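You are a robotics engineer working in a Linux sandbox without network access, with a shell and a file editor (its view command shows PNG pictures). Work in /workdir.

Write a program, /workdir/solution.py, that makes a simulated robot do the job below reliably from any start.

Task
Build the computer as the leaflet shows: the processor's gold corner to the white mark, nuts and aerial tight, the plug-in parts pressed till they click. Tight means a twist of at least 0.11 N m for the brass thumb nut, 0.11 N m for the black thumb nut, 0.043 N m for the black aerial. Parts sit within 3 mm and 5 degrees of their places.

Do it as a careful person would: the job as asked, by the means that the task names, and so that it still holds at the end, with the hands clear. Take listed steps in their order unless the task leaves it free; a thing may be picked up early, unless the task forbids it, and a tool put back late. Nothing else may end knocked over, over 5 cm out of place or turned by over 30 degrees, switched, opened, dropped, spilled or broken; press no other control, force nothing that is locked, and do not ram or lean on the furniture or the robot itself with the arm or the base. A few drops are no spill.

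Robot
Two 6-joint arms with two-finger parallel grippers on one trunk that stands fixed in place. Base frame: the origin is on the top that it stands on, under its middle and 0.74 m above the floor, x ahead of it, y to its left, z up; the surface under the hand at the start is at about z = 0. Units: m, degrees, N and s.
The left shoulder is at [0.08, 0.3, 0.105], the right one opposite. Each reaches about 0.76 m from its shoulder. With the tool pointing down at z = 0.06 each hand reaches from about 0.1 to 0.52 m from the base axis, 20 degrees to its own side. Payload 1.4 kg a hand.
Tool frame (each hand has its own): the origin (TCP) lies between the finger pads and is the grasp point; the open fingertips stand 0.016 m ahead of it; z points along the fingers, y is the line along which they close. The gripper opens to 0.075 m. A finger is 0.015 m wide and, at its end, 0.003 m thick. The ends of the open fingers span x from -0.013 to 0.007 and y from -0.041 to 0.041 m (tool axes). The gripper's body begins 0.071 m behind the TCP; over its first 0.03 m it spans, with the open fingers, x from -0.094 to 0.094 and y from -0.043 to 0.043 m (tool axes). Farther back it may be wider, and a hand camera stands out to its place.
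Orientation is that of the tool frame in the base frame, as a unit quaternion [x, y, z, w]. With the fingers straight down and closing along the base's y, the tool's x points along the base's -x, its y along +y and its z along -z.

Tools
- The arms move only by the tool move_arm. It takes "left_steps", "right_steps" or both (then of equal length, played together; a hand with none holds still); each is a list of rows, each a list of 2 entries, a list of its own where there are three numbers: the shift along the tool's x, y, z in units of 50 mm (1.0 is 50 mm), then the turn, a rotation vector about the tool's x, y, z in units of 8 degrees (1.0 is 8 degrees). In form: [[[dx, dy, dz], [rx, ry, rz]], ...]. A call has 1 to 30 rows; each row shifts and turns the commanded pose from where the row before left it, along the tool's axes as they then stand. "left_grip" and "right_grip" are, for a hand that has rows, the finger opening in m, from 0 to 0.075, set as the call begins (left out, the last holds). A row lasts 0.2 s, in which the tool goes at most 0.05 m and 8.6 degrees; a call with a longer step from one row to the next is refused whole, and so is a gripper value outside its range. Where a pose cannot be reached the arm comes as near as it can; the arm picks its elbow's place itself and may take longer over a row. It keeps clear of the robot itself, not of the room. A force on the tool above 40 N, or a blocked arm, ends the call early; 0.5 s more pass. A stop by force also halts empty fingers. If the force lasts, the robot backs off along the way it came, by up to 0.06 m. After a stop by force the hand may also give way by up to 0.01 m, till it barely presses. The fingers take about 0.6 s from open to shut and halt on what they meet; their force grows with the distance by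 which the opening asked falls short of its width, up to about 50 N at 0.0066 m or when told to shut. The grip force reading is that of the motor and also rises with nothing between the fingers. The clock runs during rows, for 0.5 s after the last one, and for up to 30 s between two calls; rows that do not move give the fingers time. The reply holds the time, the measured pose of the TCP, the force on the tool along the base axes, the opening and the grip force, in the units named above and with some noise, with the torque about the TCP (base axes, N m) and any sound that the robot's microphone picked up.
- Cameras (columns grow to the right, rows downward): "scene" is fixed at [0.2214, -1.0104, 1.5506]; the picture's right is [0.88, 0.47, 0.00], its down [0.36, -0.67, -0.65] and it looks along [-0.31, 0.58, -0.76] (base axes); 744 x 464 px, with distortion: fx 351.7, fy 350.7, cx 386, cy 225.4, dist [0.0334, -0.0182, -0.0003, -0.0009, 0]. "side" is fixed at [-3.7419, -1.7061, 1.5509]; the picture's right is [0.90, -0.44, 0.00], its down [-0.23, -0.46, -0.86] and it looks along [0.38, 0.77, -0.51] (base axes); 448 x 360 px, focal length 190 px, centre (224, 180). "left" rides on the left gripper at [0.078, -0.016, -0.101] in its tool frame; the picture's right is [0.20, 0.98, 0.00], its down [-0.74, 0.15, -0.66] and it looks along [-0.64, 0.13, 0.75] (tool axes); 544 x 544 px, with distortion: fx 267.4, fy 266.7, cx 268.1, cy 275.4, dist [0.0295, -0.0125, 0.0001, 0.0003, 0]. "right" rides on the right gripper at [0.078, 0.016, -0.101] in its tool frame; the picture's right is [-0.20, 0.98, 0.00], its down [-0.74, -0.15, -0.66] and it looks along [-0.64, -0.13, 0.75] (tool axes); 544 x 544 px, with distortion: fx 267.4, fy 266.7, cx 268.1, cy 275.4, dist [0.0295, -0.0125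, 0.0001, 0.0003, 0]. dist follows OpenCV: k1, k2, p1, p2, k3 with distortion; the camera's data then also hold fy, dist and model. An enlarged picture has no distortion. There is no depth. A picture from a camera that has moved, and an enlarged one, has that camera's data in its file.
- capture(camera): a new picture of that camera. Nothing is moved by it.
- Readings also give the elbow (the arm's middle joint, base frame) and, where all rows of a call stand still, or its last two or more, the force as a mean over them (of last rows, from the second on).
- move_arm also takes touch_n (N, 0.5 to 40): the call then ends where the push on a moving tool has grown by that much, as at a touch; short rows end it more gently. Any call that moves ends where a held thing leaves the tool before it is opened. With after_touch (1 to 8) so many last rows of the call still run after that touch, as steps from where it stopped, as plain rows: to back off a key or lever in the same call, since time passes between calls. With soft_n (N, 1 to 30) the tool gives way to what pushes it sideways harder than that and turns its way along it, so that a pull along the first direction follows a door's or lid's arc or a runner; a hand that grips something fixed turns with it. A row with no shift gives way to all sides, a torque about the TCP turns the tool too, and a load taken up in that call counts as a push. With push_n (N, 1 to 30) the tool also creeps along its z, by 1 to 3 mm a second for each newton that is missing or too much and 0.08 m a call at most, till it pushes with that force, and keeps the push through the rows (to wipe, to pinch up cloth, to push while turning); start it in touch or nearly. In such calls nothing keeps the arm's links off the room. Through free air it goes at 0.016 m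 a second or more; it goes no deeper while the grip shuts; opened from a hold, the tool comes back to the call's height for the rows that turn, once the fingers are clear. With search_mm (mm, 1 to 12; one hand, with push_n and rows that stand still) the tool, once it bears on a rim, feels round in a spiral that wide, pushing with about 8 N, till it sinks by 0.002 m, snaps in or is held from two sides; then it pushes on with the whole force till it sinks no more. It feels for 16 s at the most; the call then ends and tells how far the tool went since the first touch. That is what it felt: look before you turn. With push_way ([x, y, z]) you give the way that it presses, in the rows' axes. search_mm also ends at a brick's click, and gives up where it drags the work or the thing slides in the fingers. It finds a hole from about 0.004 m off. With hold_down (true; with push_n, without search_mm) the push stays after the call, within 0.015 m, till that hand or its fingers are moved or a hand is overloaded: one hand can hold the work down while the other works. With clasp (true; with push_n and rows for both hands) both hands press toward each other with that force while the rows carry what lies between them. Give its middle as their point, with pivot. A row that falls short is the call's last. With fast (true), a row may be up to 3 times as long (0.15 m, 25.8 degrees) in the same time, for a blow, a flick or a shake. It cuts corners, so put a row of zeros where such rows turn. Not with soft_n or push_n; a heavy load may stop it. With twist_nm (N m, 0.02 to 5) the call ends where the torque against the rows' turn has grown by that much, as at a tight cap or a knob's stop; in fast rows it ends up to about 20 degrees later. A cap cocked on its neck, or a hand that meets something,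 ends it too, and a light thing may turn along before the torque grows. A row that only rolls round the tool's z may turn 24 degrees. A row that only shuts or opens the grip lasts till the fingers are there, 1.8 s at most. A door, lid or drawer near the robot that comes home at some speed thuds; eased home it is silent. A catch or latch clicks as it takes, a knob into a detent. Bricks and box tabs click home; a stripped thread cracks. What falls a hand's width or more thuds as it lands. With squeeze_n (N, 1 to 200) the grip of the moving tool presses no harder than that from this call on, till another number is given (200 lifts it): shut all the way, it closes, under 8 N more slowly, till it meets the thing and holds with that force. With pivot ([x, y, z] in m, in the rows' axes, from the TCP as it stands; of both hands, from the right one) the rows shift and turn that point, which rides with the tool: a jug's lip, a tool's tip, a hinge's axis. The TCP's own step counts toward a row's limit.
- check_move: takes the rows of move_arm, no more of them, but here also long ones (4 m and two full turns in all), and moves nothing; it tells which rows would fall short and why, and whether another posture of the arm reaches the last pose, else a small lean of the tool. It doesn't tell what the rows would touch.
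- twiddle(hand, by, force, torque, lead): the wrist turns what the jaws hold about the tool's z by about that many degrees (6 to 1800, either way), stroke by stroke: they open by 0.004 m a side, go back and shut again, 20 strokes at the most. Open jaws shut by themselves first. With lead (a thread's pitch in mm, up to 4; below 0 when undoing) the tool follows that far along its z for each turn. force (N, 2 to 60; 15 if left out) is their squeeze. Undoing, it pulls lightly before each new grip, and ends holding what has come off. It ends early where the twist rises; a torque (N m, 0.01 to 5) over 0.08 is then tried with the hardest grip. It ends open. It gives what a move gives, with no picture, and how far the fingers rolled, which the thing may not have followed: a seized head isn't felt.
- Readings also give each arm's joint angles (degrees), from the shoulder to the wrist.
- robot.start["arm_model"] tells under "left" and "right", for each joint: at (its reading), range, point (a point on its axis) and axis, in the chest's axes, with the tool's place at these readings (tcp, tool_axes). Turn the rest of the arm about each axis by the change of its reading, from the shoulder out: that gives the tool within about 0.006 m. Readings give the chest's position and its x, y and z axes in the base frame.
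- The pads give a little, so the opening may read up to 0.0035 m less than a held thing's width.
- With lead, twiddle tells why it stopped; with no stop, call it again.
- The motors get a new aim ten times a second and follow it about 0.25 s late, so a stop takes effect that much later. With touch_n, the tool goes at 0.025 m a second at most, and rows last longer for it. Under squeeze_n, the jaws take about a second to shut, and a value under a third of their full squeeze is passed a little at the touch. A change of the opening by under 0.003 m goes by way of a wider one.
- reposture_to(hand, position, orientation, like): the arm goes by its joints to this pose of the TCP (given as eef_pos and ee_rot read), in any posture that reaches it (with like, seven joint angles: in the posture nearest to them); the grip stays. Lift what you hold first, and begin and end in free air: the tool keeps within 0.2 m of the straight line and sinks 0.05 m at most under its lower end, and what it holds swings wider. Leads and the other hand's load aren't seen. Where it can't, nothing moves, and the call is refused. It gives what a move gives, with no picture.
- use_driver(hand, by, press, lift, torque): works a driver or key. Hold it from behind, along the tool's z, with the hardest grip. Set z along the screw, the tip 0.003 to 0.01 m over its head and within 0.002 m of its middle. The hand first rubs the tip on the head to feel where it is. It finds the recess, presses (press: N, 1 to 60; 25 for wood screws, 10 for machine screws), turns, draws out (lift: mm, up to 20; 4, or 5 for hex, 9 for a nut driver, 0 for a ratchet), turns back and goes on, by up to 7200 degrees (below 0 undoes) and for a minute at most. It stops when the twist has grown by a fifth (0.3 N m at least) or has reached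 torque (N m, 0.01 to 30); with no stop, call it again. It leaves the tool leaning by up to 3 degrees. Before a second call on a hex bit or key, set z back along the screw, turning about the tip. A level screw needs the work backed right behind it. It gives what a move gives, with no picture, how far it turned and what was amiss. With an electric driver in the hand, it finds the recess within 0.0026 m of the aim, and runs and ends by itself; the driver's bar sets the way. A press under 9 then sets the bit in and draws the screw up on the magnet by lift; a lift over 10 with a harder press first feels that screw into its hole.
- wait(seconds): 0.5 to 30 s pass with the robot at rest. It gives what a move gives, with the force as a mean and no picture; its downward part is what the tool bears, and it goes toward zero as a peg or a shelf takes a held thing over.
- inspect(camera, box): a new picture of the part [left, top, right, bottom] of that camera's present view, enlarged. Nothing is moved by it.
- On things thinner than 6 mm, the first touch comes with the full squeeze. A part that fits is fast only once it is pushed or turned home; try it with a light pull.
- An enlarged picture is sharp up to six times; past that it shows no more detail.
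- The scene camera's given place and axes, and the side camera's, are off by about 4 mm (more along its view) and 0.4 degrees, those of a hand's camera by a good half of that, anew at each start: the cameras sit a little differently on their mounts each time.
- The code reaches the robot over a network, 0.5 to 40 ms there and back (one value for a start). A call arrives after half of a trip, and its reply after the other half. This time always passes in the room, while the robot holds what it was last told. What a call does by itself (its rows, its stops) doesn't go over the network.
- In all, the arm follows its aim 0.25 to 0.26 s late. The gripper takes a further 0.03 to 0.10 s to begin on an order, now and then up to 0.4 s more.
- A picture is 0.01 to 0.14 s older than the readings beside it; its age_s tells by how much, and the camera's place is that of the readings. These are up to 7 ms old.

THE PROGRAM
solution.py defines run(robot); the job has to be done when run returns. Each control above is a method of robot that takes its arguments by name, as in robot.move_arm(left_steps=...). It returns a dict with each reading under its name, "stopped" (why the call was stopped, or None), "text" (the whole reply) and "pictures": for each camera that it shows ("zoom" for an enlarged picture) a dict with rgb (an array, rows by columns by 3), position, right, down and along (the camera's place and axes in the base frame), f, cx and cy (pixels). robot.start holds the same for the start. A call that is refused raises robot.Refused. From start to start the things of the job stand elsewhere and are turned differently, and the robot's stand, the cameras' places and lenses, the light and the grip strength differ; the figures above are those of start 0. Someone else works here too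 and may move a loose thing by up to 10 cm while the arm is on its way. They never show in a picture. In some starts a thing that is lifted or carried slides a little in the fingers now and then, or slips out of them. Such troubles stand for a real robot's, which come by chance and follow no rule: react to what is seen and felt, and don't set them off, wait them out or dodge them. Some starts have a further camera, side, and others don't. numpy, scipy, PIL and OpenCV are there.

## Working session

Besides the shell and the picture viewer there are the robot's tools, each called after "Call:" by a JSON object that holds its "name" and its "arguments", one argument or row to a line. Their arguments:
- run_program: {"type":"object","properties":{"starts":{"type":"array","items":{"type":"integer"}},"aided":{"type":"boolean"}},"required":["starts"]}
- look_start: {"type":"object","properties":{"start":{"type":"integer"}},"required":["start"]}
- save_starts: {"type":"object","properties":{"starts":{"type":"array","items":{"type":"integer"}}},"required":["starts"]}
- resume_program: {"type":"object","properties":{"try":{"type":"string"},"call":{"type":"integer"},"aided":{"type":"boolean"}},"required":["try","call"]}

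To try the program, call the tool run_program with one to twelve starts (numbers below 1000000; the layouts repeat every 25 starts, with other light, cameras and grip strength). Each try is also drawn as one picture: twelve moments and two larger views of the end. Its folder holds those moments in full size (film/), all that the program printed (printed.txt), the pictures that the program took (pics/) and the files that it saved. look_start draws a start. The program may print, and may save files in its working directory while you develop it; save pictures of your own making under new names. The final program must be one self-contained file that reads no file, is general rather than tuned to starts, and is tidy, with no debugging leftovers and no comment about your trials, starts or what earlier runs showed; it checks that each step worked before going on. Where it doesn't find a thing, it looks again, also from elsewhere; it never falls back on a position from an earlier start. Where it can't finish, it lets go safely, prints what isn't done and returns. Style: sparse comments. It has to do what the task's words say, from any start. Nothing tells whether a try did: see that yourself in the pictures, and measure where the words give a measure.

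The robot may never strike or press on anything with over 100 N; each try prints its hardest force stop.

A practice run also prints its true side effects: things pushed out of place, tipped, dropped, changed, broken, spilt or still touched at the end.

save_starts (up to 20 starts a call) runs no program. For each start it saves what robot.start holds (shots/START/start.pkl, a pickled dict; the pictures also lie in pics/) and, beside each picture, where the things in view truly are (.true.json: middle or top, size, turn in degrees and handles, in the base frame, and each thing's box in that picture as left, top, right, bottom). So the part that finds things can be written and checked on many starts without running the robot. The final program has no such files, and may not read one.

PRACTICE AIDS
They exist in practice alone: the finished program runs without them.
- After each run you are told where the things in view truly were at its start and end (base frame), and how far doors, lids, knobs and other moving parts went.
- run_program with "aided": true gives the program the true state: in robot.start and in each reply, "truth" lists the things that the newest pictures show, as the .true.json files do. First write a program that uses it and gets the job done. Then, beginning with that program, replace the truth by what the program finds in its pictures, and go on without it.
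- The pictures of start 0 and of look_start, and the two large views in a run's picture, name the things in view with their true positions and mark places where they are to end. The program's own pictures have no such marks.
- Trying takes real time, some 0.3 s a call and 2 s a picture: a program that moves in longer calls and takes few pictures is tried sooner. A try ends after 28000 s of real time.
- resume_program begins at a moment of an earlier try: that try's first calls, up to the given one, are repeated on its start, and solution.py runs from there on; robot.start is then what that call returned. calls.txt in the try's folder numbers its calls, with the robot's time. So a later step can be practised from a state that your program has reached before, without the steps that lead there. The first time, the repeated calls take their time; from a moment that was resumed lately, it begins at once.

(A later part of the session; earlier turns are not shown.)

```bash
cd /workdir && cat src/e_chain.py src/f_arm.py
```

```text
# ---------------------------------------------------------------- kinematics

MOVING_JOINTS = [0, 1, 3, 4, 5, 6]
STIFFNESS = np.array([80.0, 80.0, 80.0, 10.0, 10.0, 10.0])


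class Chain:
    """One arm's joints, as the robot describes them."""

    def __init__(self, model, chest):
        self.home = np.array(model["at"])[MOVING_JOINTS] * DEG
        self.limits = np.array(model["range"])[MOVING_JOINTS] * DEG
        self.points = np.array(model["point"])[MOVING_JOINTS] + chest
        self.axes = unit(np.array(model["axis"])[MOVING_JOINTS])
        self.tool = pose(np.array(model["tcp"]) + chest, Rotation.from_matrix(np.array(model["tool_axes"]).T).as_matrix())

    def links(self, joints):
        """The tool's pose, and each joint's axis and point."""
        moved, axes, points = np.eye(4), [], []
        for axis, point, angle in zip(self.axes, self.points, joints - self.home):
            axes.append(moved[:3, :3] @ axis)
            points.append(apply(moved, point))
            turn = rot(axis * angle)
            moved = moved @ pose(point - turn @ point, turn)
        return moved @ self.tool, np.array(axes), np.array(points)

    def forward(self, joints):
        return self.links(joints)[0]

    def jacobian(self, joints):
        tool, axes, points = self.links(joints)
        return np.vstack([np.cross(axes, tool[:3, 3] - points).T, axes.T])

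    def inverse(self, target, seed=None):
        joints = self.home.copy() if seed is None else seed.copy()
        for _ in range(30):
            tool, axes, points = self.links(joints)
            error = np.r_[target[:3, 3] - tool[:3, 3], cv2.Rodrigues(target[:3, :3] @ tool[:3, :3].T)[0].ravel()]
            if np.abs(error).max() < 2e-5:
                return wrap(joints, 2 * np.pi)
            jacobian = np.vstack([np.cross(axes, tool[:3, 3] - points).T, axes.T])
            step = jacobian.T @ np.linalg.solve(jacobian @ jacobian.T + 1e-6 * np.eye(6), error)
            joints = joints + step * min(1, 0.3 / np.abs(step).max())
        return None

    def margin(self, joints):
        """Degrees to the nearest joint limit or to a stretched elbow."""
        return min((joints - self.limits[:, 0]).min(), (self.limits[:, 1] - joints).min(), (joints[2] - 26 * DEG) / 2) / DEG


class Calibration:
    """Learns from sights of still things how the true tool pose differs from the motors' readings."""

    DOUBT = np.r_[np.array([0.5, 0.5, 0.5, 1.8, 1.8, 1.8, 0.3, 0.3, 0.1, 0.2, 0.2]) * DEG, np.full(3, 1.5 * MM)]
    SAG = np.r_[np.array([0, 0.4, 0.3, -0.6, 0, 0, 0, -1.0, 0, 0, 0]) * DEG, np.zeros(3)]
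    PLAY = np.linalg.inv(spread(0.5, 0.5, 0.5, 0.17, 0.17, 0.17))

    def __init__(self, chain):
        self.chain = chain
        self.errors = self.SAG.copy()
        self.origin = np.eye(4)
        self.base = self.base_for(self.errors)
        self.marks = {}
        self.sights = []

    def base_for(self, errors):
        tilt = rot(errors[6:9])
        at_home = self.chain.forward(self.chain.home + errors[:6])[:3, 3]
        return self.origin @ pose(self.chain.tool[:3, 3] - tilt @ at_home + errors[11:], tilt)

    def flange(self):
        return pose(rotation=rot([*self.errors[9:11], 0]))

    def tool(self, joints):
        return self.base @ self.chain.forward(joints + self.errors[:6]) @ self.flange()

    def joints(self, tool, seed=None):
        found = self.chain.inverse(inv(self.base) @ tool @ inv(self.flange()), seed)
        return None if found is None else found - self.errors[:6]

    def add(self, name, place, prior, joints, seen, info):
        """Takes in that the thing near place was seen at this pose in the tool frame."""
        self.marks.setdefault(name, [place, place, prior])
        self.sights.append((name, joints, seen, np.linalg.inv(info + spread(20, 20, 20, 5, 5, 5))))
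        for _ in range(2):
            self.improve()

    def agree(self, name, place):
        """Takes over the other arm's idea of where a thing stands."""
        self.origin = place @ inv(self.marks[name][0]) @ self.origin
        self.marks[name][:2] = place, place
        self.base = self.base_for(self.errors)

    def improve(self):
        count, names = len(self.errors), list(self.marks)
        normal, pull = np.zeros((count + 6 * len(names),) * 2), np.zeros(count + 6 * len(names))
        normal[:count, :count] = np.diag(self.DOUBT ** -2)
        pull[:count] = (self.SAG - self.errors) / self.DOUBT ** 2
        spans = {name: slice(count + 6 * k, count + 6 * k + 6) for k, name in enumerate(names)}
        for name, (place, anchor, prior) in self.marks.items():
            normal[spans[name], spans[name]] = prior
            pull[spans[name]] = prior @ twist_between(place, anchor)
        at_home = self.chain.jacobian(self.chain.home)[:3]
        for name, joints, seen, doubt in self.sights:
            place, tool = self.marks[name][0], self.tool(joints)
            measured = place @ inv(seen)
            miss = np.r_[measured[:3, 3] - tool[:3, 3], rotvec(measured[:3, :3] @ tool[:3, :3].T)]
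            carried = np.block([[place[:3, :3], np.cross(place[:3, :3].T, tool[:3, 3] - place[:3, 3]).T],
                                [np.zeros((3, 3)), place[:3, :3]]])
            slope = np.zeros((6, len(pull)))
            slope[:, :6] = self.chain.jacobian(joints)
            slope[:3, :6] -= at_home
            slope[:, 6:9] = np.vstack([np.cross(np.eye(3), tool[:3, 3] - self.chain.tool[:3, 3]).T, np.eye(3)])
            slope[3:, 9:11] = tool[:3, :2]
            slope[:3, 11:count] = np.eye(3)
            slope[:, spans[name]] = -carried
            weight = np.linalg.inv(carried @ doubt @ carried.T + self.PLAY)
            weight /= 1 + miss @ weight @ miss / 100
            normal += slope.T @ weight @ slope
            pull += slope.T @ weight @ miss
        step = np.linalg.solve(normal, pull)
        self.errors = self.errors + step[:count]
        self.base = self.base_for(self.errors)
        for name, mark in self.marks.items():
            mark[0] = nudged(mark[0], step[spans[name]])


# ---------------------------------------------------------------- arms

SLACK = np.array([0.6, 0.6, 0.08]) * DEG
DRAG = 1.0


class Trouble(Exception):
    """A step did not go as it should."""


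class Arm:
    def __init__(self, robot, side, things):
        self.robot, self.side, self.things = robot, side, things
        self.outward = 1 if side == "left" else -1
        self.chain = Chain(robot.start["arm_model"][side], np.array(robot.start["chest position"]))
        self.calibration = Calibration(self.chain)
        self.shift = np.eye(4)
        self.trim = np.zeros(6)
        self.heard = ""
        self.parked = False
        self.absorb(robot.start)
        self.command = self.joints.copy()
        picture = robot.start["pictures"][side]
        axes = Rotation.from_matrix(np.array([picture["right"], picture["down"], picture["along"]]).T)
        self.mount = inv(self.chain.forward(self.joints)) @ pose(picture["position"], axes.as_matrix())
        self.lens = View(picture, np.eye(4))

    def absorb(self, reply):
        reading = pose(reply[f"{self.side}_eef_pos"], Rotation.from_quat(reply[f"{self.side}_ee_rot"]).as_matrix())
        rounded = np.array(reply[f"{self.side}_joint angles"])[MOVING_JOINTS] * DEG
        exact = self.chain.inverse(reading, rounded)
        self.joints = rounded if exact is None else exact
        self.opening = reply[f"{self.side}_opening"]
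        self.force = np.array(reply[f"{self.side}_contact_force"])
        self.torque = np.array(reply[f"{self.side}_ft_torque"])
        self.heard += reply.get("text", "")
        self.refresh()

    def refresh(self):
        self.place = self.shift @ self.calibration.tool(self.joints)

    def load(self):
        return [thing for thing in self.things if thing.base is self]

    def surroundings(self, *without):
        return [thing for thing in self.things if thing.place is not None and thing.base is not self and thing not in without]

    def solve(self, tool, seed=None):
        joints = self.calibration.joints(inv(self.shift) @ tool, seed)
        return joints if joints is not None and self.chain.margin(joints) > 0 else None

    def eased(self, tool):
        """Joint angles for a pose, with the tool leaning outward as far as that takes."""
        axis = unit(np.cross(tool[:3, 3] - self.chain.points[0], UP))
        for lean in range(0, 75, 3):
            joints = self.solve(pose(tool[:3, 3], rot(axis * lean * DEG) @ tool[:3, :3]))
            if joints is not None and self.chain.margin(joints) > 1.5:
                return joints
        return None

    def between(self, stations, pace, swing=7):
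        """Joint angles through the stations, at most pace millimetres and swing degrees a row."""
        path = []
        for a, b in zip(stations, stations[1:]):
            speed = max(np.linalg.norm(self.chain.jacobian(joints)[:3] @ (b - a)) for joints in (a, (a + b) / 2, b))
            turn = max(np.linalg.norm(self.chain.jacobian(joints)[3:] @ (b - a)) for joints in (a, b))
            count = int(max(speed / MM / pace, turn / DEG / swing, np.abs(b - a).max() / DEG / (1.3 * swing))) + 1
            path += [a + (b - a) * (k + 1) / count for k in range(count)]
        return path

    def rows(self, path):
        poses = [self.chain.forward(joints) for joints in [self.command, *path]]
        steps = [twist_between(a, b) for a, b in zip(poses, poses[1:])]
        return {f"{self.side}_steps": [[(step[:3] / 0.05).round(6).tolist(), (step[3:] / DEG / 8).round(6).tolist()] for step in steps]}

    def allows(self, path):
        """Whether the arm stays clear of the robot itself at these joint angles."""
        return "would meet" not in self.robot.check_move(**self.rows(path))["text"]

    def send(self, stations, pace=30, rest=2, grip=None, **options):
        """Commands the joints through the stations."""
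        path = self.between([self.command, *stations], pace, 21 if options.get("fast") else 7)
        path += [[self.command, *stations][-1]] * rest
        if grip is not None:
            options[f"{self.side}_grip"] = float(np.clip(grip * MM, 0, 0.075))
        for first in range(0, len(path), 30):
            reply = self.robot.move_arm(**self.rows(path[first:first + 30]), **options)
            self.command = path[first:first + 30][-1]
            self.absorb(reply)
            halted = reply["stopped"] or "out of reach" in reply["text"]
            if halted:
                self.regain()
            for part in self.load():
                if self.opening < 3 * MM:
                    part.base = part.local = None
                    raise Trouble(f"the {part.name} slipped out of the fingers")
            if halted:
                raise Trouble(f"the {self.side} arm was stopped")

    def regain(self):
        """Makes the commanded pose known again after a stop."""
        self.command, reading = self.joints, self.chain.forward(self.joints)
        with contextlib.suppress(self.robot.Refused):
            self.absorb(self.robot.reposture_to(hand=self.side, position=reading[:3, 3].tolist(),
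                                                orientation=Rotation.from_matrix(reading[:3, :3]).as_quat().tolist(),
                                                like=np.insert(self.joints / DEG, 2, 0).tolist()))

    def go(self, *tools, **options):
        """Moves in straight lines through the poses."""
        stations, last = [], self.shift @ self.calibration.tool(self.command - self.trim)
        for tool in tools:
            step = twist_between(last, tool)
            count = int(max(np.linalg.norm(step[:3]) / (10 * MM), np.linalg.norm(step[3:]) / (6.8 * DEG))) + 1
            for k in range(count):
                stations.append(self.solve(nudged(last, step * (k + 1) / count), (stations or [self.command])[-1]))
                if stations[-1] is None:
                    raise Trouble(f"the {self.side} arm cannot reach that far")
            last = tool
        self.send([joints + self.trim for joints in stations], **options)

    def grip(self, opening, **options):
        self.send([], rest=5, grip=opening, **options)

    def climb(self, joints, height, straight=False):
        """Joint angles on the way up to a height, which unless straight bends away from the arm's own foot."""
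        tool, stations = self.shift @ self.calibration.tool(joints), [joints]
        start, outward = tool[2, 3] / MM, (tool[:2, 3] - self.chain.points[0, :2]) / MM
        if start < height:
            for level in np.linspace(start, height, int((height - start) / 20) + 2)[1:]:
                aside = 0 if straight else np.clip(2 * (level - max(start, 60)), 0, max(190 - np.linalg.norm(outward), 0))
                stations.append(self.eased(at(*unit(outward) * aside, level - start) @ tool))
        return [station for station in stations if station is not None]

    def travel(self, tool, grip=None):
        """Goes up, over whatever is in the way, and down to the pose."""
        self.shift = np.eye(4)
        self.refresh()
        goal = self.solve(tool)
        goal = self.eased(tool) if goal is None else goal
        if goal is None:
            raise Trouble(f"the {self.side} arm cannot reach that far")
        points = np.vstack([hand_points(0.075)[::3], *(apply(part.local, part.shape.points) for part in self.load())])
        for height in (90, 120, 150, 180, 220, 260):
            up, down = self.climb(self.joints, height), self.climb(goal, height)
            swept = np.vstack([apply(self.calibration.tool(joints), points) for joints in self.between([up[-1], down[-1]], 20)])
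            if (swept[:, 2].min() > 60 * MM and clearance(swept, self.surroundings()) > 22
                    and self.allows(self.between([up[-1], down[-1]], 40, 15))):
                break
        self.trim = self.sag(goal) + self.strain(goal, -DRAG, PINCH)
        self.parked = False
        legs = [(up[1:], 0, None), (down[::-1], 3, grip)] if grip and up[1:] else [(up[1:] + down[::-1], 3, grip)]
        for stations, rest, opening in legs:
            self.send([joints + self.trim for joints in stations], rest=rest, grip=opening)

    def strain(self, joints, force, point):
        """The offsets of the joints' commands that exert an upward force at a point in the tool's axes."""
        lever = self.chain.forward(joints)[:3, :3] @ point
        return self.chain.jacobian(joints).T @ np.r_[UP, np.cross(lever, UP)] * force / STIFFNESS

    def sag(self, joints):
        return sum((self.strain(joints, part.weight, part.local[:3, 3]) for part in self.load()), np.zeros(6))

    def steer(self, tool, point, free=True):
        """Trims the command so that a point in the tool's axes comes to rest where it would with the tool at this pose."""
        miss = apply(tool, point) - apply(self.place, point)
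        turn = rotvec(tool[:3, :3] @ self.place[:3, :3].T)
        turn = (turn - turn.clip(-SLACK, SLACK)) * [free, free, 1]
        wanted = np.r_[miss.clip(-4 * MM, 4 * MM) * [1, 1, 0.8 * free] - np.cross(turn, self.place[:3, :3] @ point), turn]
        self.trim = (self.trim + 0.7 * np.linalg.solve(self.chain.jacobian(self.joints), wanted)).clip(-5 * DEG, 5 * DEG)
        return miss / MM

    def settle(self, tool, point, heights, free=True):
        """Comes down to a pose in small steps, which keeps the joints' friction on one side; returns the last miss."""
        for height in heights:
            self.go(raised(tool, height), pace=6, rest=1)
            miss = self.steer(raised(tool, height), point, free)
            note("  settle", height, -miss, -rotvec(tool[:3, :3] @ self.place[:3, :3].T) / DEG, self.force)
            if not free and miss[2] < -2:
                break
        return miss

    def arrive(self, tool, point, tolerance):
        """Comes to rest at a pose, as nearly as it can; returns the miss."""
        miss = self.settle(tool, point, [0])
        for _ in range(7):
            if np.abs(miss).max() < tolerance:
                break
            if miss[2] > tolerance:
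                self.go(raised(tool, 7), pace=6, rest=0)
            miss = self.settle(tool, point, [0])
        return np.abs(miss).max()

    def above(self, tool, point):
        return (apply(self.place, point) - apply(tool, point))[2] / MM

    def press(self, tool, point, force):
        """Pushes straight down at a point in the tool's axes; returns how far that stays above its place."""
        joints = self.solve(raised(tool, self.above(tool, point)), self.joints)
        self.send([joints + self.trim + self.strain(joints, -force, point)], pace=4, rest=1)
        note("  press", force, (apply(self.place, point) - apply(tool, point)) / MM, -rotvec(tool[:3, :3] @ self.place[:3, :3].T) / DEG, self.force)
        return self.above(tool, point)

    def look(self, points=None, box=None):
        """A view from the hand's camera, enlarged round the points if any are given."""
        camera = self.place @ self.mount
        if points is not None:
            size = len(self.lens.rgb)
            pixels = self.lens.pixels(apply(inv(camera), points)).clip(0, size)
            half = np.clip(np.ptp(pixels, axis=0).max() / 2 + 25, 60, size / 2)
            middle = np.clip((pixels.min(0) + pixels.max(0)) / 2, half, size - half)
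            box = np.r_[middle - half, middle + half].round().tolist() if half < 0.4 * size else None
        if box is None:
            view = View(self.robot.capture(camera=self.side)["pictures"][self.side], camera)
        else:
            view = View(self.robot.inspect(camera=self.side, box=box)["pictures"]["zoom"], camera)
        view.mask_hand(self.mount, self.opening)
        view.arm, view.joints = self, self.joints
        return view

    def learn(self, view, thing, fit):
        """Improves the calibration by a sight of a thing that stands level and still."""
        level = at(*fit.place[:2, 3] / MM, thing.height, yaw_of(fit.place))
        self.calibration.add(thing.name, level, spread(30, 30, 1, 0.1, 0.1, 10), view.joints,
                             self.mount @ inv(view.camera) @ fit.place, fit.info)
        self.refresh()

    def calibrate_mount(self):
        self.grip(60)
        view = View(self.robot.inspect(camera=self.side, box=[170, 190, 370, 390])["pictures"]["zoom"], np.eye(4))
        fit = fit_edges([view], finger_shape(self.opening), inv(self.mount), spread(2, 2, 2, 0.25, 0.25, 0.25), 7)
        if fit.share > 0.4:
            self.mount = inv(fit.place)

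    def viewpoint(self, point, distance, yaw, lean):
        """The tool's pose that puts a point in the part of the picture which the fingers leave free."""
        tool = hand_pose(0, 0, 0, yaw, lean)
        for _ in range(3):
            tool[:3, 3] = point - tool[:3, :3] @ apply(self.mount, unit(np.array([0, -0.5, 1])) * distance * MM)
            joints = self.eased(tool)
            tool = tool if joints is None else self.shift @ self.calibration.tool(joints)
        return tool

    def radius(self, point):
        return np.linalg.norm((point - self.chain.points[0])[:2]) / MM

    def bearing(self, point):
        return np.arctan2(*(point - self.chain.points[0])[1::-1]) / DEG

    def polar(self, radius, bearing, height, lean=0, twist=0):
        return pose(self.chain.points[0] * [1, 1, 0], rot(UP * bearing * DEG)) @ hand_pose(radius, 0, height, twist, lean)

    def park(self):
        if not self.parked:
            self.travel(self.polar(200, 40 * self.outward, 200, 12))
        self.parked = True
```

```bash
cd /workdir && cat src/g_scene.py src/h_work.py
```

```text
# ---------------------------------------------------------------- finding things

TABLE = np.array([[0.03, -0.62], [0.58, 0.62]])
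SCAN = ((260, 25, 200), (160, 45, 145), (160, -15, 145), (160, -70, 145), (260, -5, 200), (260, -45, 200))
LEVEL = spread(20, 20, 1.5, 0.3, 0.3, 10)


class Scene:
    """What stands where."""

    def __init__(self, robot):
        self.frame = Thing("frame", frame_shape(), 8)
        self.stand = Thing("parts stand", stand_shape())
        self.board = Thing("main board", board_shape(), 23.6, 2.5)
        self.processor = Thing("processor", processor_shape(), 16)
        self.sink = Thing("heat sink", sink_shape(), weight=1.0)
        self.fan = Thing("fan", fan_shape())
        self.supply = Thing("power supply", supply_shape(), weight=3.5)
        self.brass = [Thing("brass nut", nut_shape("warm")) for _ in range(2)]
        self.black = [Thing("black nut", nut_shape("dark")) for _ in range(2)]
        self.memory = [Thing("memory stick", memory_shape(), base=self.stand, local=at(0, y, 8)) for y in (66, 30)]
        self.disks = [Thing("disk", disk_shape(), weight=1.0, base=self.stand, local=at(x, -38, 8)) for x in (24, 66)]
        self.card = Thing("network card", card_shape(), base=self.stand, local=at(-16, -38, 8) @ pose(rotation=rot([0, -3 * DEG, 0])))
        self.stick = Thing("boot stick", stick_shape(), base=self.stand, local=at(-64, -12, 8))
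        self.aerial = Thing("aerial", aerial_shape(), base=self.stand, local=at(-64, -62, 8))
        self.things = [self.frame, self.stand, self.board, self.processor, self.sink, self.fan, self.supply, *self.brass,
                       *self.black, *self.memory, *self.disks, self.card, self.stick, self.aerial,
                       Thing("robot", fixture_shape(), local=np.eye(4))]
        self.left, self.right = (Arm(robot, side, self.things) for side in ("left", "right"))

    def around(self, thing):
        return [other for other in self.things if other is not thing and other.place is not None
                and np.linalg.norm(other.place[:3, 3] - thing.place[:3, 3]) < 0.25]

    def fit(self, views, thing, prior, reach, anchor=None):
        return fit_edges(views, thing.shape, thing.place, prior, reach, self.around(thing), anchor)

    def detail(self, view, thing):
        return view.detail(thing.shape, thing.place, [other for other in self.around(thing) if other.base is not thing])

    def search(self, views, thing, area=TABLE, prior=LEVEL, count=12):
        """The best fit of a thing that stands anywhere in the area, if there is a good one."""
        before, best = (thing.base, thing.local), None
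        taken = [other for other in self.things if other is not thing and other.base is None and other.place is not None
                 and other.shape.paint]
        places, grain = candidates(views, thing.shape, thing.height * MM, area, count, taken)
        for place in places:
            thing.put(place)
            for view in sorted(views, key=lambda view: -self.detail(view, thing))[:2]:
                thing.put(place)
                fit = self.fit([view], thing, prior, 4 * grain)
                thing.put(fit.place)
                fit.view = view
                if (fit.merit > (best.merit if best else 0.38) and self.detail(view, thing) > 0.35
                        and colour_share(view, thing.shape, fit.place) > 0.45):
                    best = fit
        thing.base, thing.local = before
        return best

    def find_frame(self, arm, view):
        """Finds the frame in a view whose tilt is not yet known."""
        camera = view.camera
        for tilt in sorted(np.mgrid[-6:7:3, -6:7:3].reshape(2, -1).T, key=np.linalg.norm):
            view.camera = pose(camera[:3, 3], rot(np.r_[tilt, 0] * DEG) @ camera[:3, :3])
            fit = self.search([view], self.frame, prior=spread(30, 30, 15, 3, 3, 10), count=3)
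            if fit and fit.share > 0.75:
                arm.learn(view, self.frame, fit)
                return True
        return False

    def calibrate(self, arm):
        """Looks round the table, and at the frame from several sides; returns the views of the table."""
        arm.travel(arm.polar(260, 0, 200))
        arm.calibrate_mount()
        views = self.scan(arm)
        if not self.find_frame(arm, views[-1]):
            arm.travel(arm.polar(220, -40 * arm.outward, 210))
            if not self.find_frame(arm, arm.look()):
                raise Trouble("the frame is not to be seen")
        for x, y, twist, lean in ((-40, -40, 0, 25), (-40, -30, 70, 0), (-40, -30, -70, 0), (-60, 10, 20, 5)):
            self.frame.put(arm.calibration.marks[self.frame.name][0])
            point = apply(self.frame.place, np.array([x, y + 30 * arm.outward, 0]) * MM)
            arm.travel(arm.viewpoint(point, 240, arm.bearing(point) + twist, lean))
            view = arm.look()
            fit = self.fit([view], self.frame, spread(10, 10, 5, 2, 2, 3), 15)
            if fit.share > 0.7:
                arm.learn(view, self.frame, fit)
        arm.park()
        return views

    def scan(self, arm, turn=0):
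        views = []
        for radius, bearing, height in SCAN:
            arm.travel(arm.polar(radius, (bearing + turn) * arm.outward, height), grip=75)
            views.append(arm.look())
        return views

    def survey(self):
        views = self.calibrate(self.left) + self.calibrate(self.right)
        self.left.calibration.agree(self.frame.name, self.frame.place)
        for thing in (self.board, self.stand, self.supply, self.sink, self.fan, self.processor, *self.brass, *self.black):
            for view in views:
                view.camera = view.arm.calibration.tool(view.joints) @ view.arm.mount
            large = thing in (self.board, self.stand)
            fit = self.search(views, thing, prior=spread(20, 20, 5, 1, 1, 10) if large else LEVEL)
            if fit:
                thing.put(fit.place)
                if large:
                    fit.view.arm.learn(fit.view, thing, fit)
                    thing.put(fit.view.arm.calibration.marks[thing.name][0])
            note("found", thing.name, fit and fit.merit, fit and tp(thing.place))

    def find(self, arm, thing):
        """Looks for a thing that is not where it was: nearby from several sides, then all over the table."""
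        point = (arm if thing.place is None else thing).place[:3, 3] * [1, 1, 0]
        thing.base = thing.local = None

        def looks():
            for twist, ahead in ((0, 0), (45, -50), (-45, -50), (0, 70)):
                aim = arm.polar(np.clip(arm.radius(point) + ahead, 150, 400), arm.bearing(point), 0)[:3, 3]
                arm.travel(arm.viewpoint(aim, 290, arm.bearing(point) + twist, 0), grip=75)
                yield [arm.look()]
            for turn in (0, 12):
                yield self.scan(arm, turn)

        for views in looks():
            fit = self.search(views, thing)
            note("find", thing.name, fit and fit.merit, fit and tp(fit.place))
            if fit and (fit.merit > 0.55 or len(views) > 1):
                return thing.put(fit.place)
        raise Trouble(f"the {thing.name} is not to be seen")


# ---------------------------------------------------------------- picking and placing

INWARD_LEANS = (0, -12, -24, -36, -42)


def ring(radius, count):
    return [(radius * np.cos(angle), radius * np.sin(angle)) for angle in np.arange(count) * 2 * np.pi / count]


@dataclasses.dataclass
class Handling:
    """How a part is gripped and fitted, in millimetres and degrees."""

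    width: float
    point: tuple  # between the fingertips, in the part's frame
    yaws: tuple
    leans: tuple
    rise: float  # how far above its seat it first meets the mouth
    depth: float = 3.0  # how much lower it is surely in
    room: float = 10.0  # how much wider the fingers open
    lift: float = 20.0  # frees it from where it stood
    tolerance: float = 1.8
    clicks: bool = False
    twist: float = 0.0  # N m to which it is tightened

    @property
    def opening(self):
        return min(self.width + self.room, 75)

    def grips(self):
        return [hand_pose(*self.point, yaw, lean) for lean in self.leans for yaw in self.yaws]


class Work(Scene):
    """Moving parts about."""

    def __init__(self, robot):
        super().__init__(robot)
        self.grasp = self.origin = None

    def choose(self, arm, part, handling, goals=()):
        """The grip and the goal that leave the arm and the hand most room at both ends, if any will do."""
        points, things, choices = hand_points(handling.opening * MM), arm.surroundings(part), []

        def cost(tool, lift):
            margin = min(-1 if joints is None else arm.chain.margin(joints) for joints in map(arm.solve, (tool, raised(tool, lift))))
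            if margin < 0:
                return np.inf
            return 6 / (0.1 + margin) + 6 / (0.3 + min(clearance(apply(raised(tool, up), points), things) for up in (0, lift)))

        for grip in handling.grips():
            start = 8 * (1 + grip[2, 2]) + cost(part.place @ grip, handling.lift + 5)
            if start < np.inf:
                ends = [(cost(goal @ grip, handling.rise + 12), goal) for goal in goals] or [(0, None)]
                end, goal = min(ends, key=lambda pair: pair[0])
                choices.append((start + end, grip, goal))
        for total, grip, goal in sorted(choices, key=lambda choice: choice[0]):
            tool = part.place @ grip
            spare = 2 if handling.leans is INWARD_LEANS else 8
            nearer = arm.solve(at(*unit(arm.chain.points[0, :2] - tool[:2, 3]) * spare) @ tool)
            if total < (45 if part.base else 18) and nearer is not None and arm.allows(arm.climb(nearer, 110)):
                note("choose", part.name, total, tp(grip @ pose(PINCH) @ inv(pose(rotation=DOWN))), [round(clearance(apply(t @ grip, points), things), 1) for t in (part.place, goal) if t is not None], (arm.solve(part.place @ grip) / DEG).round())
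                return grip, goal
        return None

    def spot(self, arm, part):
        """Looks at a part from above its grip; tells whether it is there."""
        views = [arm.look(apply(part.place, part.shape.points))]
        if part.base is None:
            part.put(at(*part.place[:2, 3] / MM, part.height, yaw_of(part.place)))
            fit = self.fit(views, part, spread(8, 8, 1.2, 0.1, 0.1, 4), 12)
            if colour_share(views[0], part.shape, fit.place) < 0.4:
                note("COLOUR", fit.merit)
                return False
        else:
            views.insert(0, arm.look())
            if not self.align(arm, views, part.base):
                return False
            stocked = part.base is self.stand
            fit = self.fit(views, part, spread(0.5, 0.5, 0.05, 0.05, 0.05, 0.5) if stocked else spread(3, 3, 2, 1, 1, 3), 3 if stocked else 8)
        note("spot", part.name, fit.share, fit.merit, tw(twist_between(part.place, fit.place)))
        if fit.merit > 0.36:
            part.put(fit.place, part.base)
        return fit.merit > 0.36

    def grab(self, arm, part, handling, grip):
        """Lifts a part; tells whether it was there."""
        top = part.shape.points[:, 2].max() / MM - handling.point[2] + 8
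        arm.travel(raised(part.place @ grip, max(40, top + 15)), grip=handling.opening)
        if not self.spot(arm, part):
            return False
        tool = part.place @ grip
        heights = [top + 7, *np.linspace(top + 3, 2, int(top / 12) + 2)]
        heights = [height for height in heights if arm.solve(raised(tool, height + 3)) is not None]
        if not heights:
            raise Trouble(f"the {part.name} is out of reach")
        way = arm.climb(arm.solve(raised(tool, heights[0] + 3)), arm.place[2, 3] / MM - 5, straight=True)
        arm.send([joints + arm.trim for joints in way[::-1]], pace=12, rest=0)
        arm.settle(tool, PINCH, heights)
        if arm.arrive(tool, PINCH, handling.tolerance) > 3:
            raise Trouble(f"something is in the way at the {part.name}")
        arm.grip(0, squeeze_n=200)
        slide = twist_between(tool, arm.place)
        note("shut", arm.opening / MM, tw(slide))
        if not -4 < arm.opening / MM - handling.width < 2:
            raise Trouble(f"the fingers missed the {part.name}")
        if part.base is None and part.height > 5:
            self.things.append(Thing("support", support_shape(part), local=raised(part.place, -part.height)))
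        self.origin = inv(arm.shift) @ part.place, part.base
        part.base, part.local = arm, inv(nudged(grip, slide * [1, 0, 1, 0, 1, 0]))
        self.grasp = part.local
        arm.trim += arm.sag(arm.joints) + arm.strain(arm.joints, 2 * DRAG, PINCH)
        arm.settle(tool, part.local[:3, 3], np.array([0.25, 1]) * handling.lift)
        return True

    def lay(self, arm, part, handling, place, base=None):
        """Sets the held part down."""
        tool, point = place @ inv(part.local), part.local[:3, 3]
        arm.travel(raised(tool, handling.lift + 8))
        arm.settle(tool, point, handling.lift + np.array([4, 2, 0]))
        arm.settle(tool, point, np.arange(handling.lift - 5, -10, -4), free=False)
        self.release(arm, part, handling, base)

    def fetch(self, arm, part, handling):
        """Takes a part that cannot be gripped as it has to be to a free spot."""
        handling = dataclasses.replace(handling, leans=INWARD_LEANS)
        choice = None if part.base else self.choose(arm, part, handling)
        if choice is None:
            raise Trouble(f"there is no way to grip the {part.name}")
        grip, things = choice[0], arm.surroundings(part)
        points = np.vstack([part.shape.points, apply(grip, hand_points(handling.opening * MM))])
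        spots = [at(*arm.polar(radius, bearing, 0)[:2, 3] / MM, 0, bearing - yaw_of(grip))
                 for radius in (215, 250, 190) for bearing in sorted(range(-60, 61, 10), key=abs)]
        spot = max(spots, key=lambda place: clearance(apply(place, points), things))
        note("fetch", tp(spot), clearance(apply(spot, points), things))
        if not self.grab(arm, part, handling, grip):
            return False
        self.lay(arm, part, handling, spot)
        part.height = 0
        return True

    def pick(self, arm, part, handling, goals=()):
        """Picks a part up, wherever it has got to; returns the goal that suits the grip."""
        (self.right if arm is self.left else self.left).park()
        there = part.place is not None
        for _ in range(5):
            if not there:
                self.find(arm, self.stand if part.base is self.stand else part)
            choice = self.choose(arm, part, handling, goals)
            there = self.grab(arm, part, handling, choice[0]) if choice else self.fetch(arm, part, handling)
            if choice and there:
                return choice[1]
        raise Trouble(f"the {part.name} could not be picked up")

    def align(self, arm, views, base):
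        """Corrects the hand's pose by where the first of the views shows base; tells whether it does."""
        fits = [self.fit(views[:1], base, about(arm.place, base.place, spread(*doubt)), reach, arm.shift @ base.place)
                for doubt, reach in (((3, 3, 2, 0.3, 0.3, 1), 7), ((8, 8, 2, 0.3, 0.3, 1), 18))]
        fit = fits[int(fits[1].merit > fits[0].merit + 0.03)]
        before = arm.place
        if fit.merit > 0.47:
            arm.shift = base.place @ inv(fit.place) @ arm.shift
            arm.refresh()
            for view in views:
                view.camera = arm.place @ arm.mount
        note("base", fits[0].merit, fits[1].merit, tw(twist_between(before, arm.place)))
        return fit.merit > 0.47

    def sight(self, arm, part, base):
        """Finds out where the hand is above base, and how it holds the part, which may have slid in the fingers."""
        views = [arm.look()]
        outline = views[0].outline(part.shape, part.place)[0]
        if len(outline) and part is not self.board:
            views.append(arm.look(apply(part.place, outline)))
        self.align(arm, views, base)
        held, slid = (self.fit(views, part, about(arm.place @ pose(PINCH), part.place, spread(*doubt)), reach, arm.place @ self.grasp)
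                      for doubt, reach in (((1, 0.3, 1, 0.1, 0.1, 0.3), 4), ((5, 0.3, 5, 0.3, 6, 0.3), 12)))
        note("held", held.merit, tw(twist_between(inv(part.local), inv(held.place) @ arm.place)), slid.merit, tw(twist_between(inv(part.local), inv(slid.place) @ arm.place)))
        if slid.merit > held.merit + 0.15:
            note("SLID")
            held, self.grasp = slid, inv(arm.place) @ slid.place
        part.put(held.place, arm)

    def enter(self, arm, tool, point, handling):
        """Lowers a held part onto the mouth of its seat and slides it about there; tells whether it went in."""
        rise = handling.rise
        arm.settle(tool, point, rise + np.array([4.5, 3.5, 2.5]))
        arm.settle(tool, point, rise + np.array([1.5, 0.5, -0.5, -2, -4]), free=False)
        for offset in [(0, 0)] * 3 + ring(1.3, 7) + ring(2.2, 10):
            if arm.above(tool, point) < rise - handling.depth:
                return True
            arm.press(at(*offset) @ tool, point, 2.5)
            arm.steer(at(*offset) @ tool, point, free=False)
        return arm.above(tool, point) < rise - handling.depth

    def offers(self, arm, part, handling, base, goal):
        """Yields each time that the held part has entered its seat; lifts it out again for the next time."""
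        rise = handling.rise
        arm.travel(raised(goal @ inv(part.local), rise + 16))
        self.sight(arm, part, base)
        for offset in [(0, 0)] * 2 + ring(1.2, 5):
            arm.settle(goal @ inv(part.local), part.local[:3, 3], rise + np.array([9, 6]))
            self.sight(arm, part, base)
            tool, point, trim = at(*offset) @ goal @ inv(part.local), part.local[:3, 3], arm.trim.copy()
            truth(self, part)
            if self.enter(arm, tool, point, handling):
                yield pose((part.place[:3, 3] - apply(tool, point)) * [1, 1, 0]) @ tool, point
            note("MISSED", offset)
            arm.trim = trim
            arm.go(raised(tool, arm.above(tool, point)), raised(tool, rise + 12), pace=4, rest=0)
        raise Trouble(f"the {part.name} does not go in")

    def withdraw(self, arm, opening):
        arm.send([arm.joints], pace=8, rest=0)
        arm.grip(opening, squeeze_n=200)
        arm.trim = arm.strain(arm.joints, DRAG, PINCH)
        arm.send([joints + arm.trim for joints in arm.climb(arm.joints, arm.place[2, 3] / MM + 40, straight=True)[1:]], pace=10)

    def release(self, arm, part, handling, base):
        part.put(part.place, base)
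        self.withdraw(arm, handling.opening)

    def sits(self, arm, part, goal, tilt=0.2):
        """Looks at a part that the hand has left; tells whether it is in its place."""
        views = [arm.look(), arm.look(apply(part.place, part.shape.points))]
        self.align(arm, views, part.base)
        fit = self.fit(views, part, spread(1.5, 1.5, 0.7, tilt, tilt, 1), 4, goal)
        part.put(fit.place, part.base)
        miss = twist_between(goal, part.place)
        note("check", part.name, fit.merit, tw(miss))
        truth(self, part)
        return fit.merit > 0.3 and np.linalg.norm(miss[:3]) < 3 * MM and np.linalg.norm(miss[3:]) < 3 * DEG

    def mount(self, arm, part, handling, base, seats):
        """Fits a part into one of its seats on base."""
        goal = self.pick(arm, part, handling, [base.place @ seat for seat in seats])
        arm.heard = ""
        for tool, point in self.offers(arm, part, handling, base, goal):
            arm.settle(tool, point, np.r_[np.arange(arm.above(tool, point) - 4, 0, -4), -1], free=False)
            for force in (4, 4, 7, 10, 13, 16, 19) if handling.clicks else getattr(self, "forces", (4, 4, 7)):
                height = arm.press(tool, point, force)
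                if "snap" in arm.heard:
                    break
            arm.press(tool, point, 0)
            if "snap" in arm.heard if handling.clicks else height < 1.5:
                break
        self.release(arm, part, handling, base)
        if not self.sits(arm, part, goal, 0.2 if handling.clicks else 1.0):
            note("DOUBT")
            if not handling.clicks:
                raise Trouble(f"the {part.name} does not sit right")
            print(f"The {part.name} has clicked in, but may sit askew.")

    def let_go(self, arm, part, handling):
        """Frees the hand after trouble: what it holds goes back where it came from, or else straight down."""
        if part.base is arm:
            with contextlib.suppress(Trouble):
                return self.lay(arm, part, handling, *self.origin)
        if part.base is arm:
            with contextlib.suppress(Trouble):
                arm.settle(arm.place, part.local[:3, 3], -np.arange(4, arm.place[2, 3] / MM, 4), free=False)
        with contextlib.suppress(Trouble):
            if part.base is arm:
                part.put(part.place)
            self.withdraw(arm, max(handling.opening, arm.opening / MM))
```

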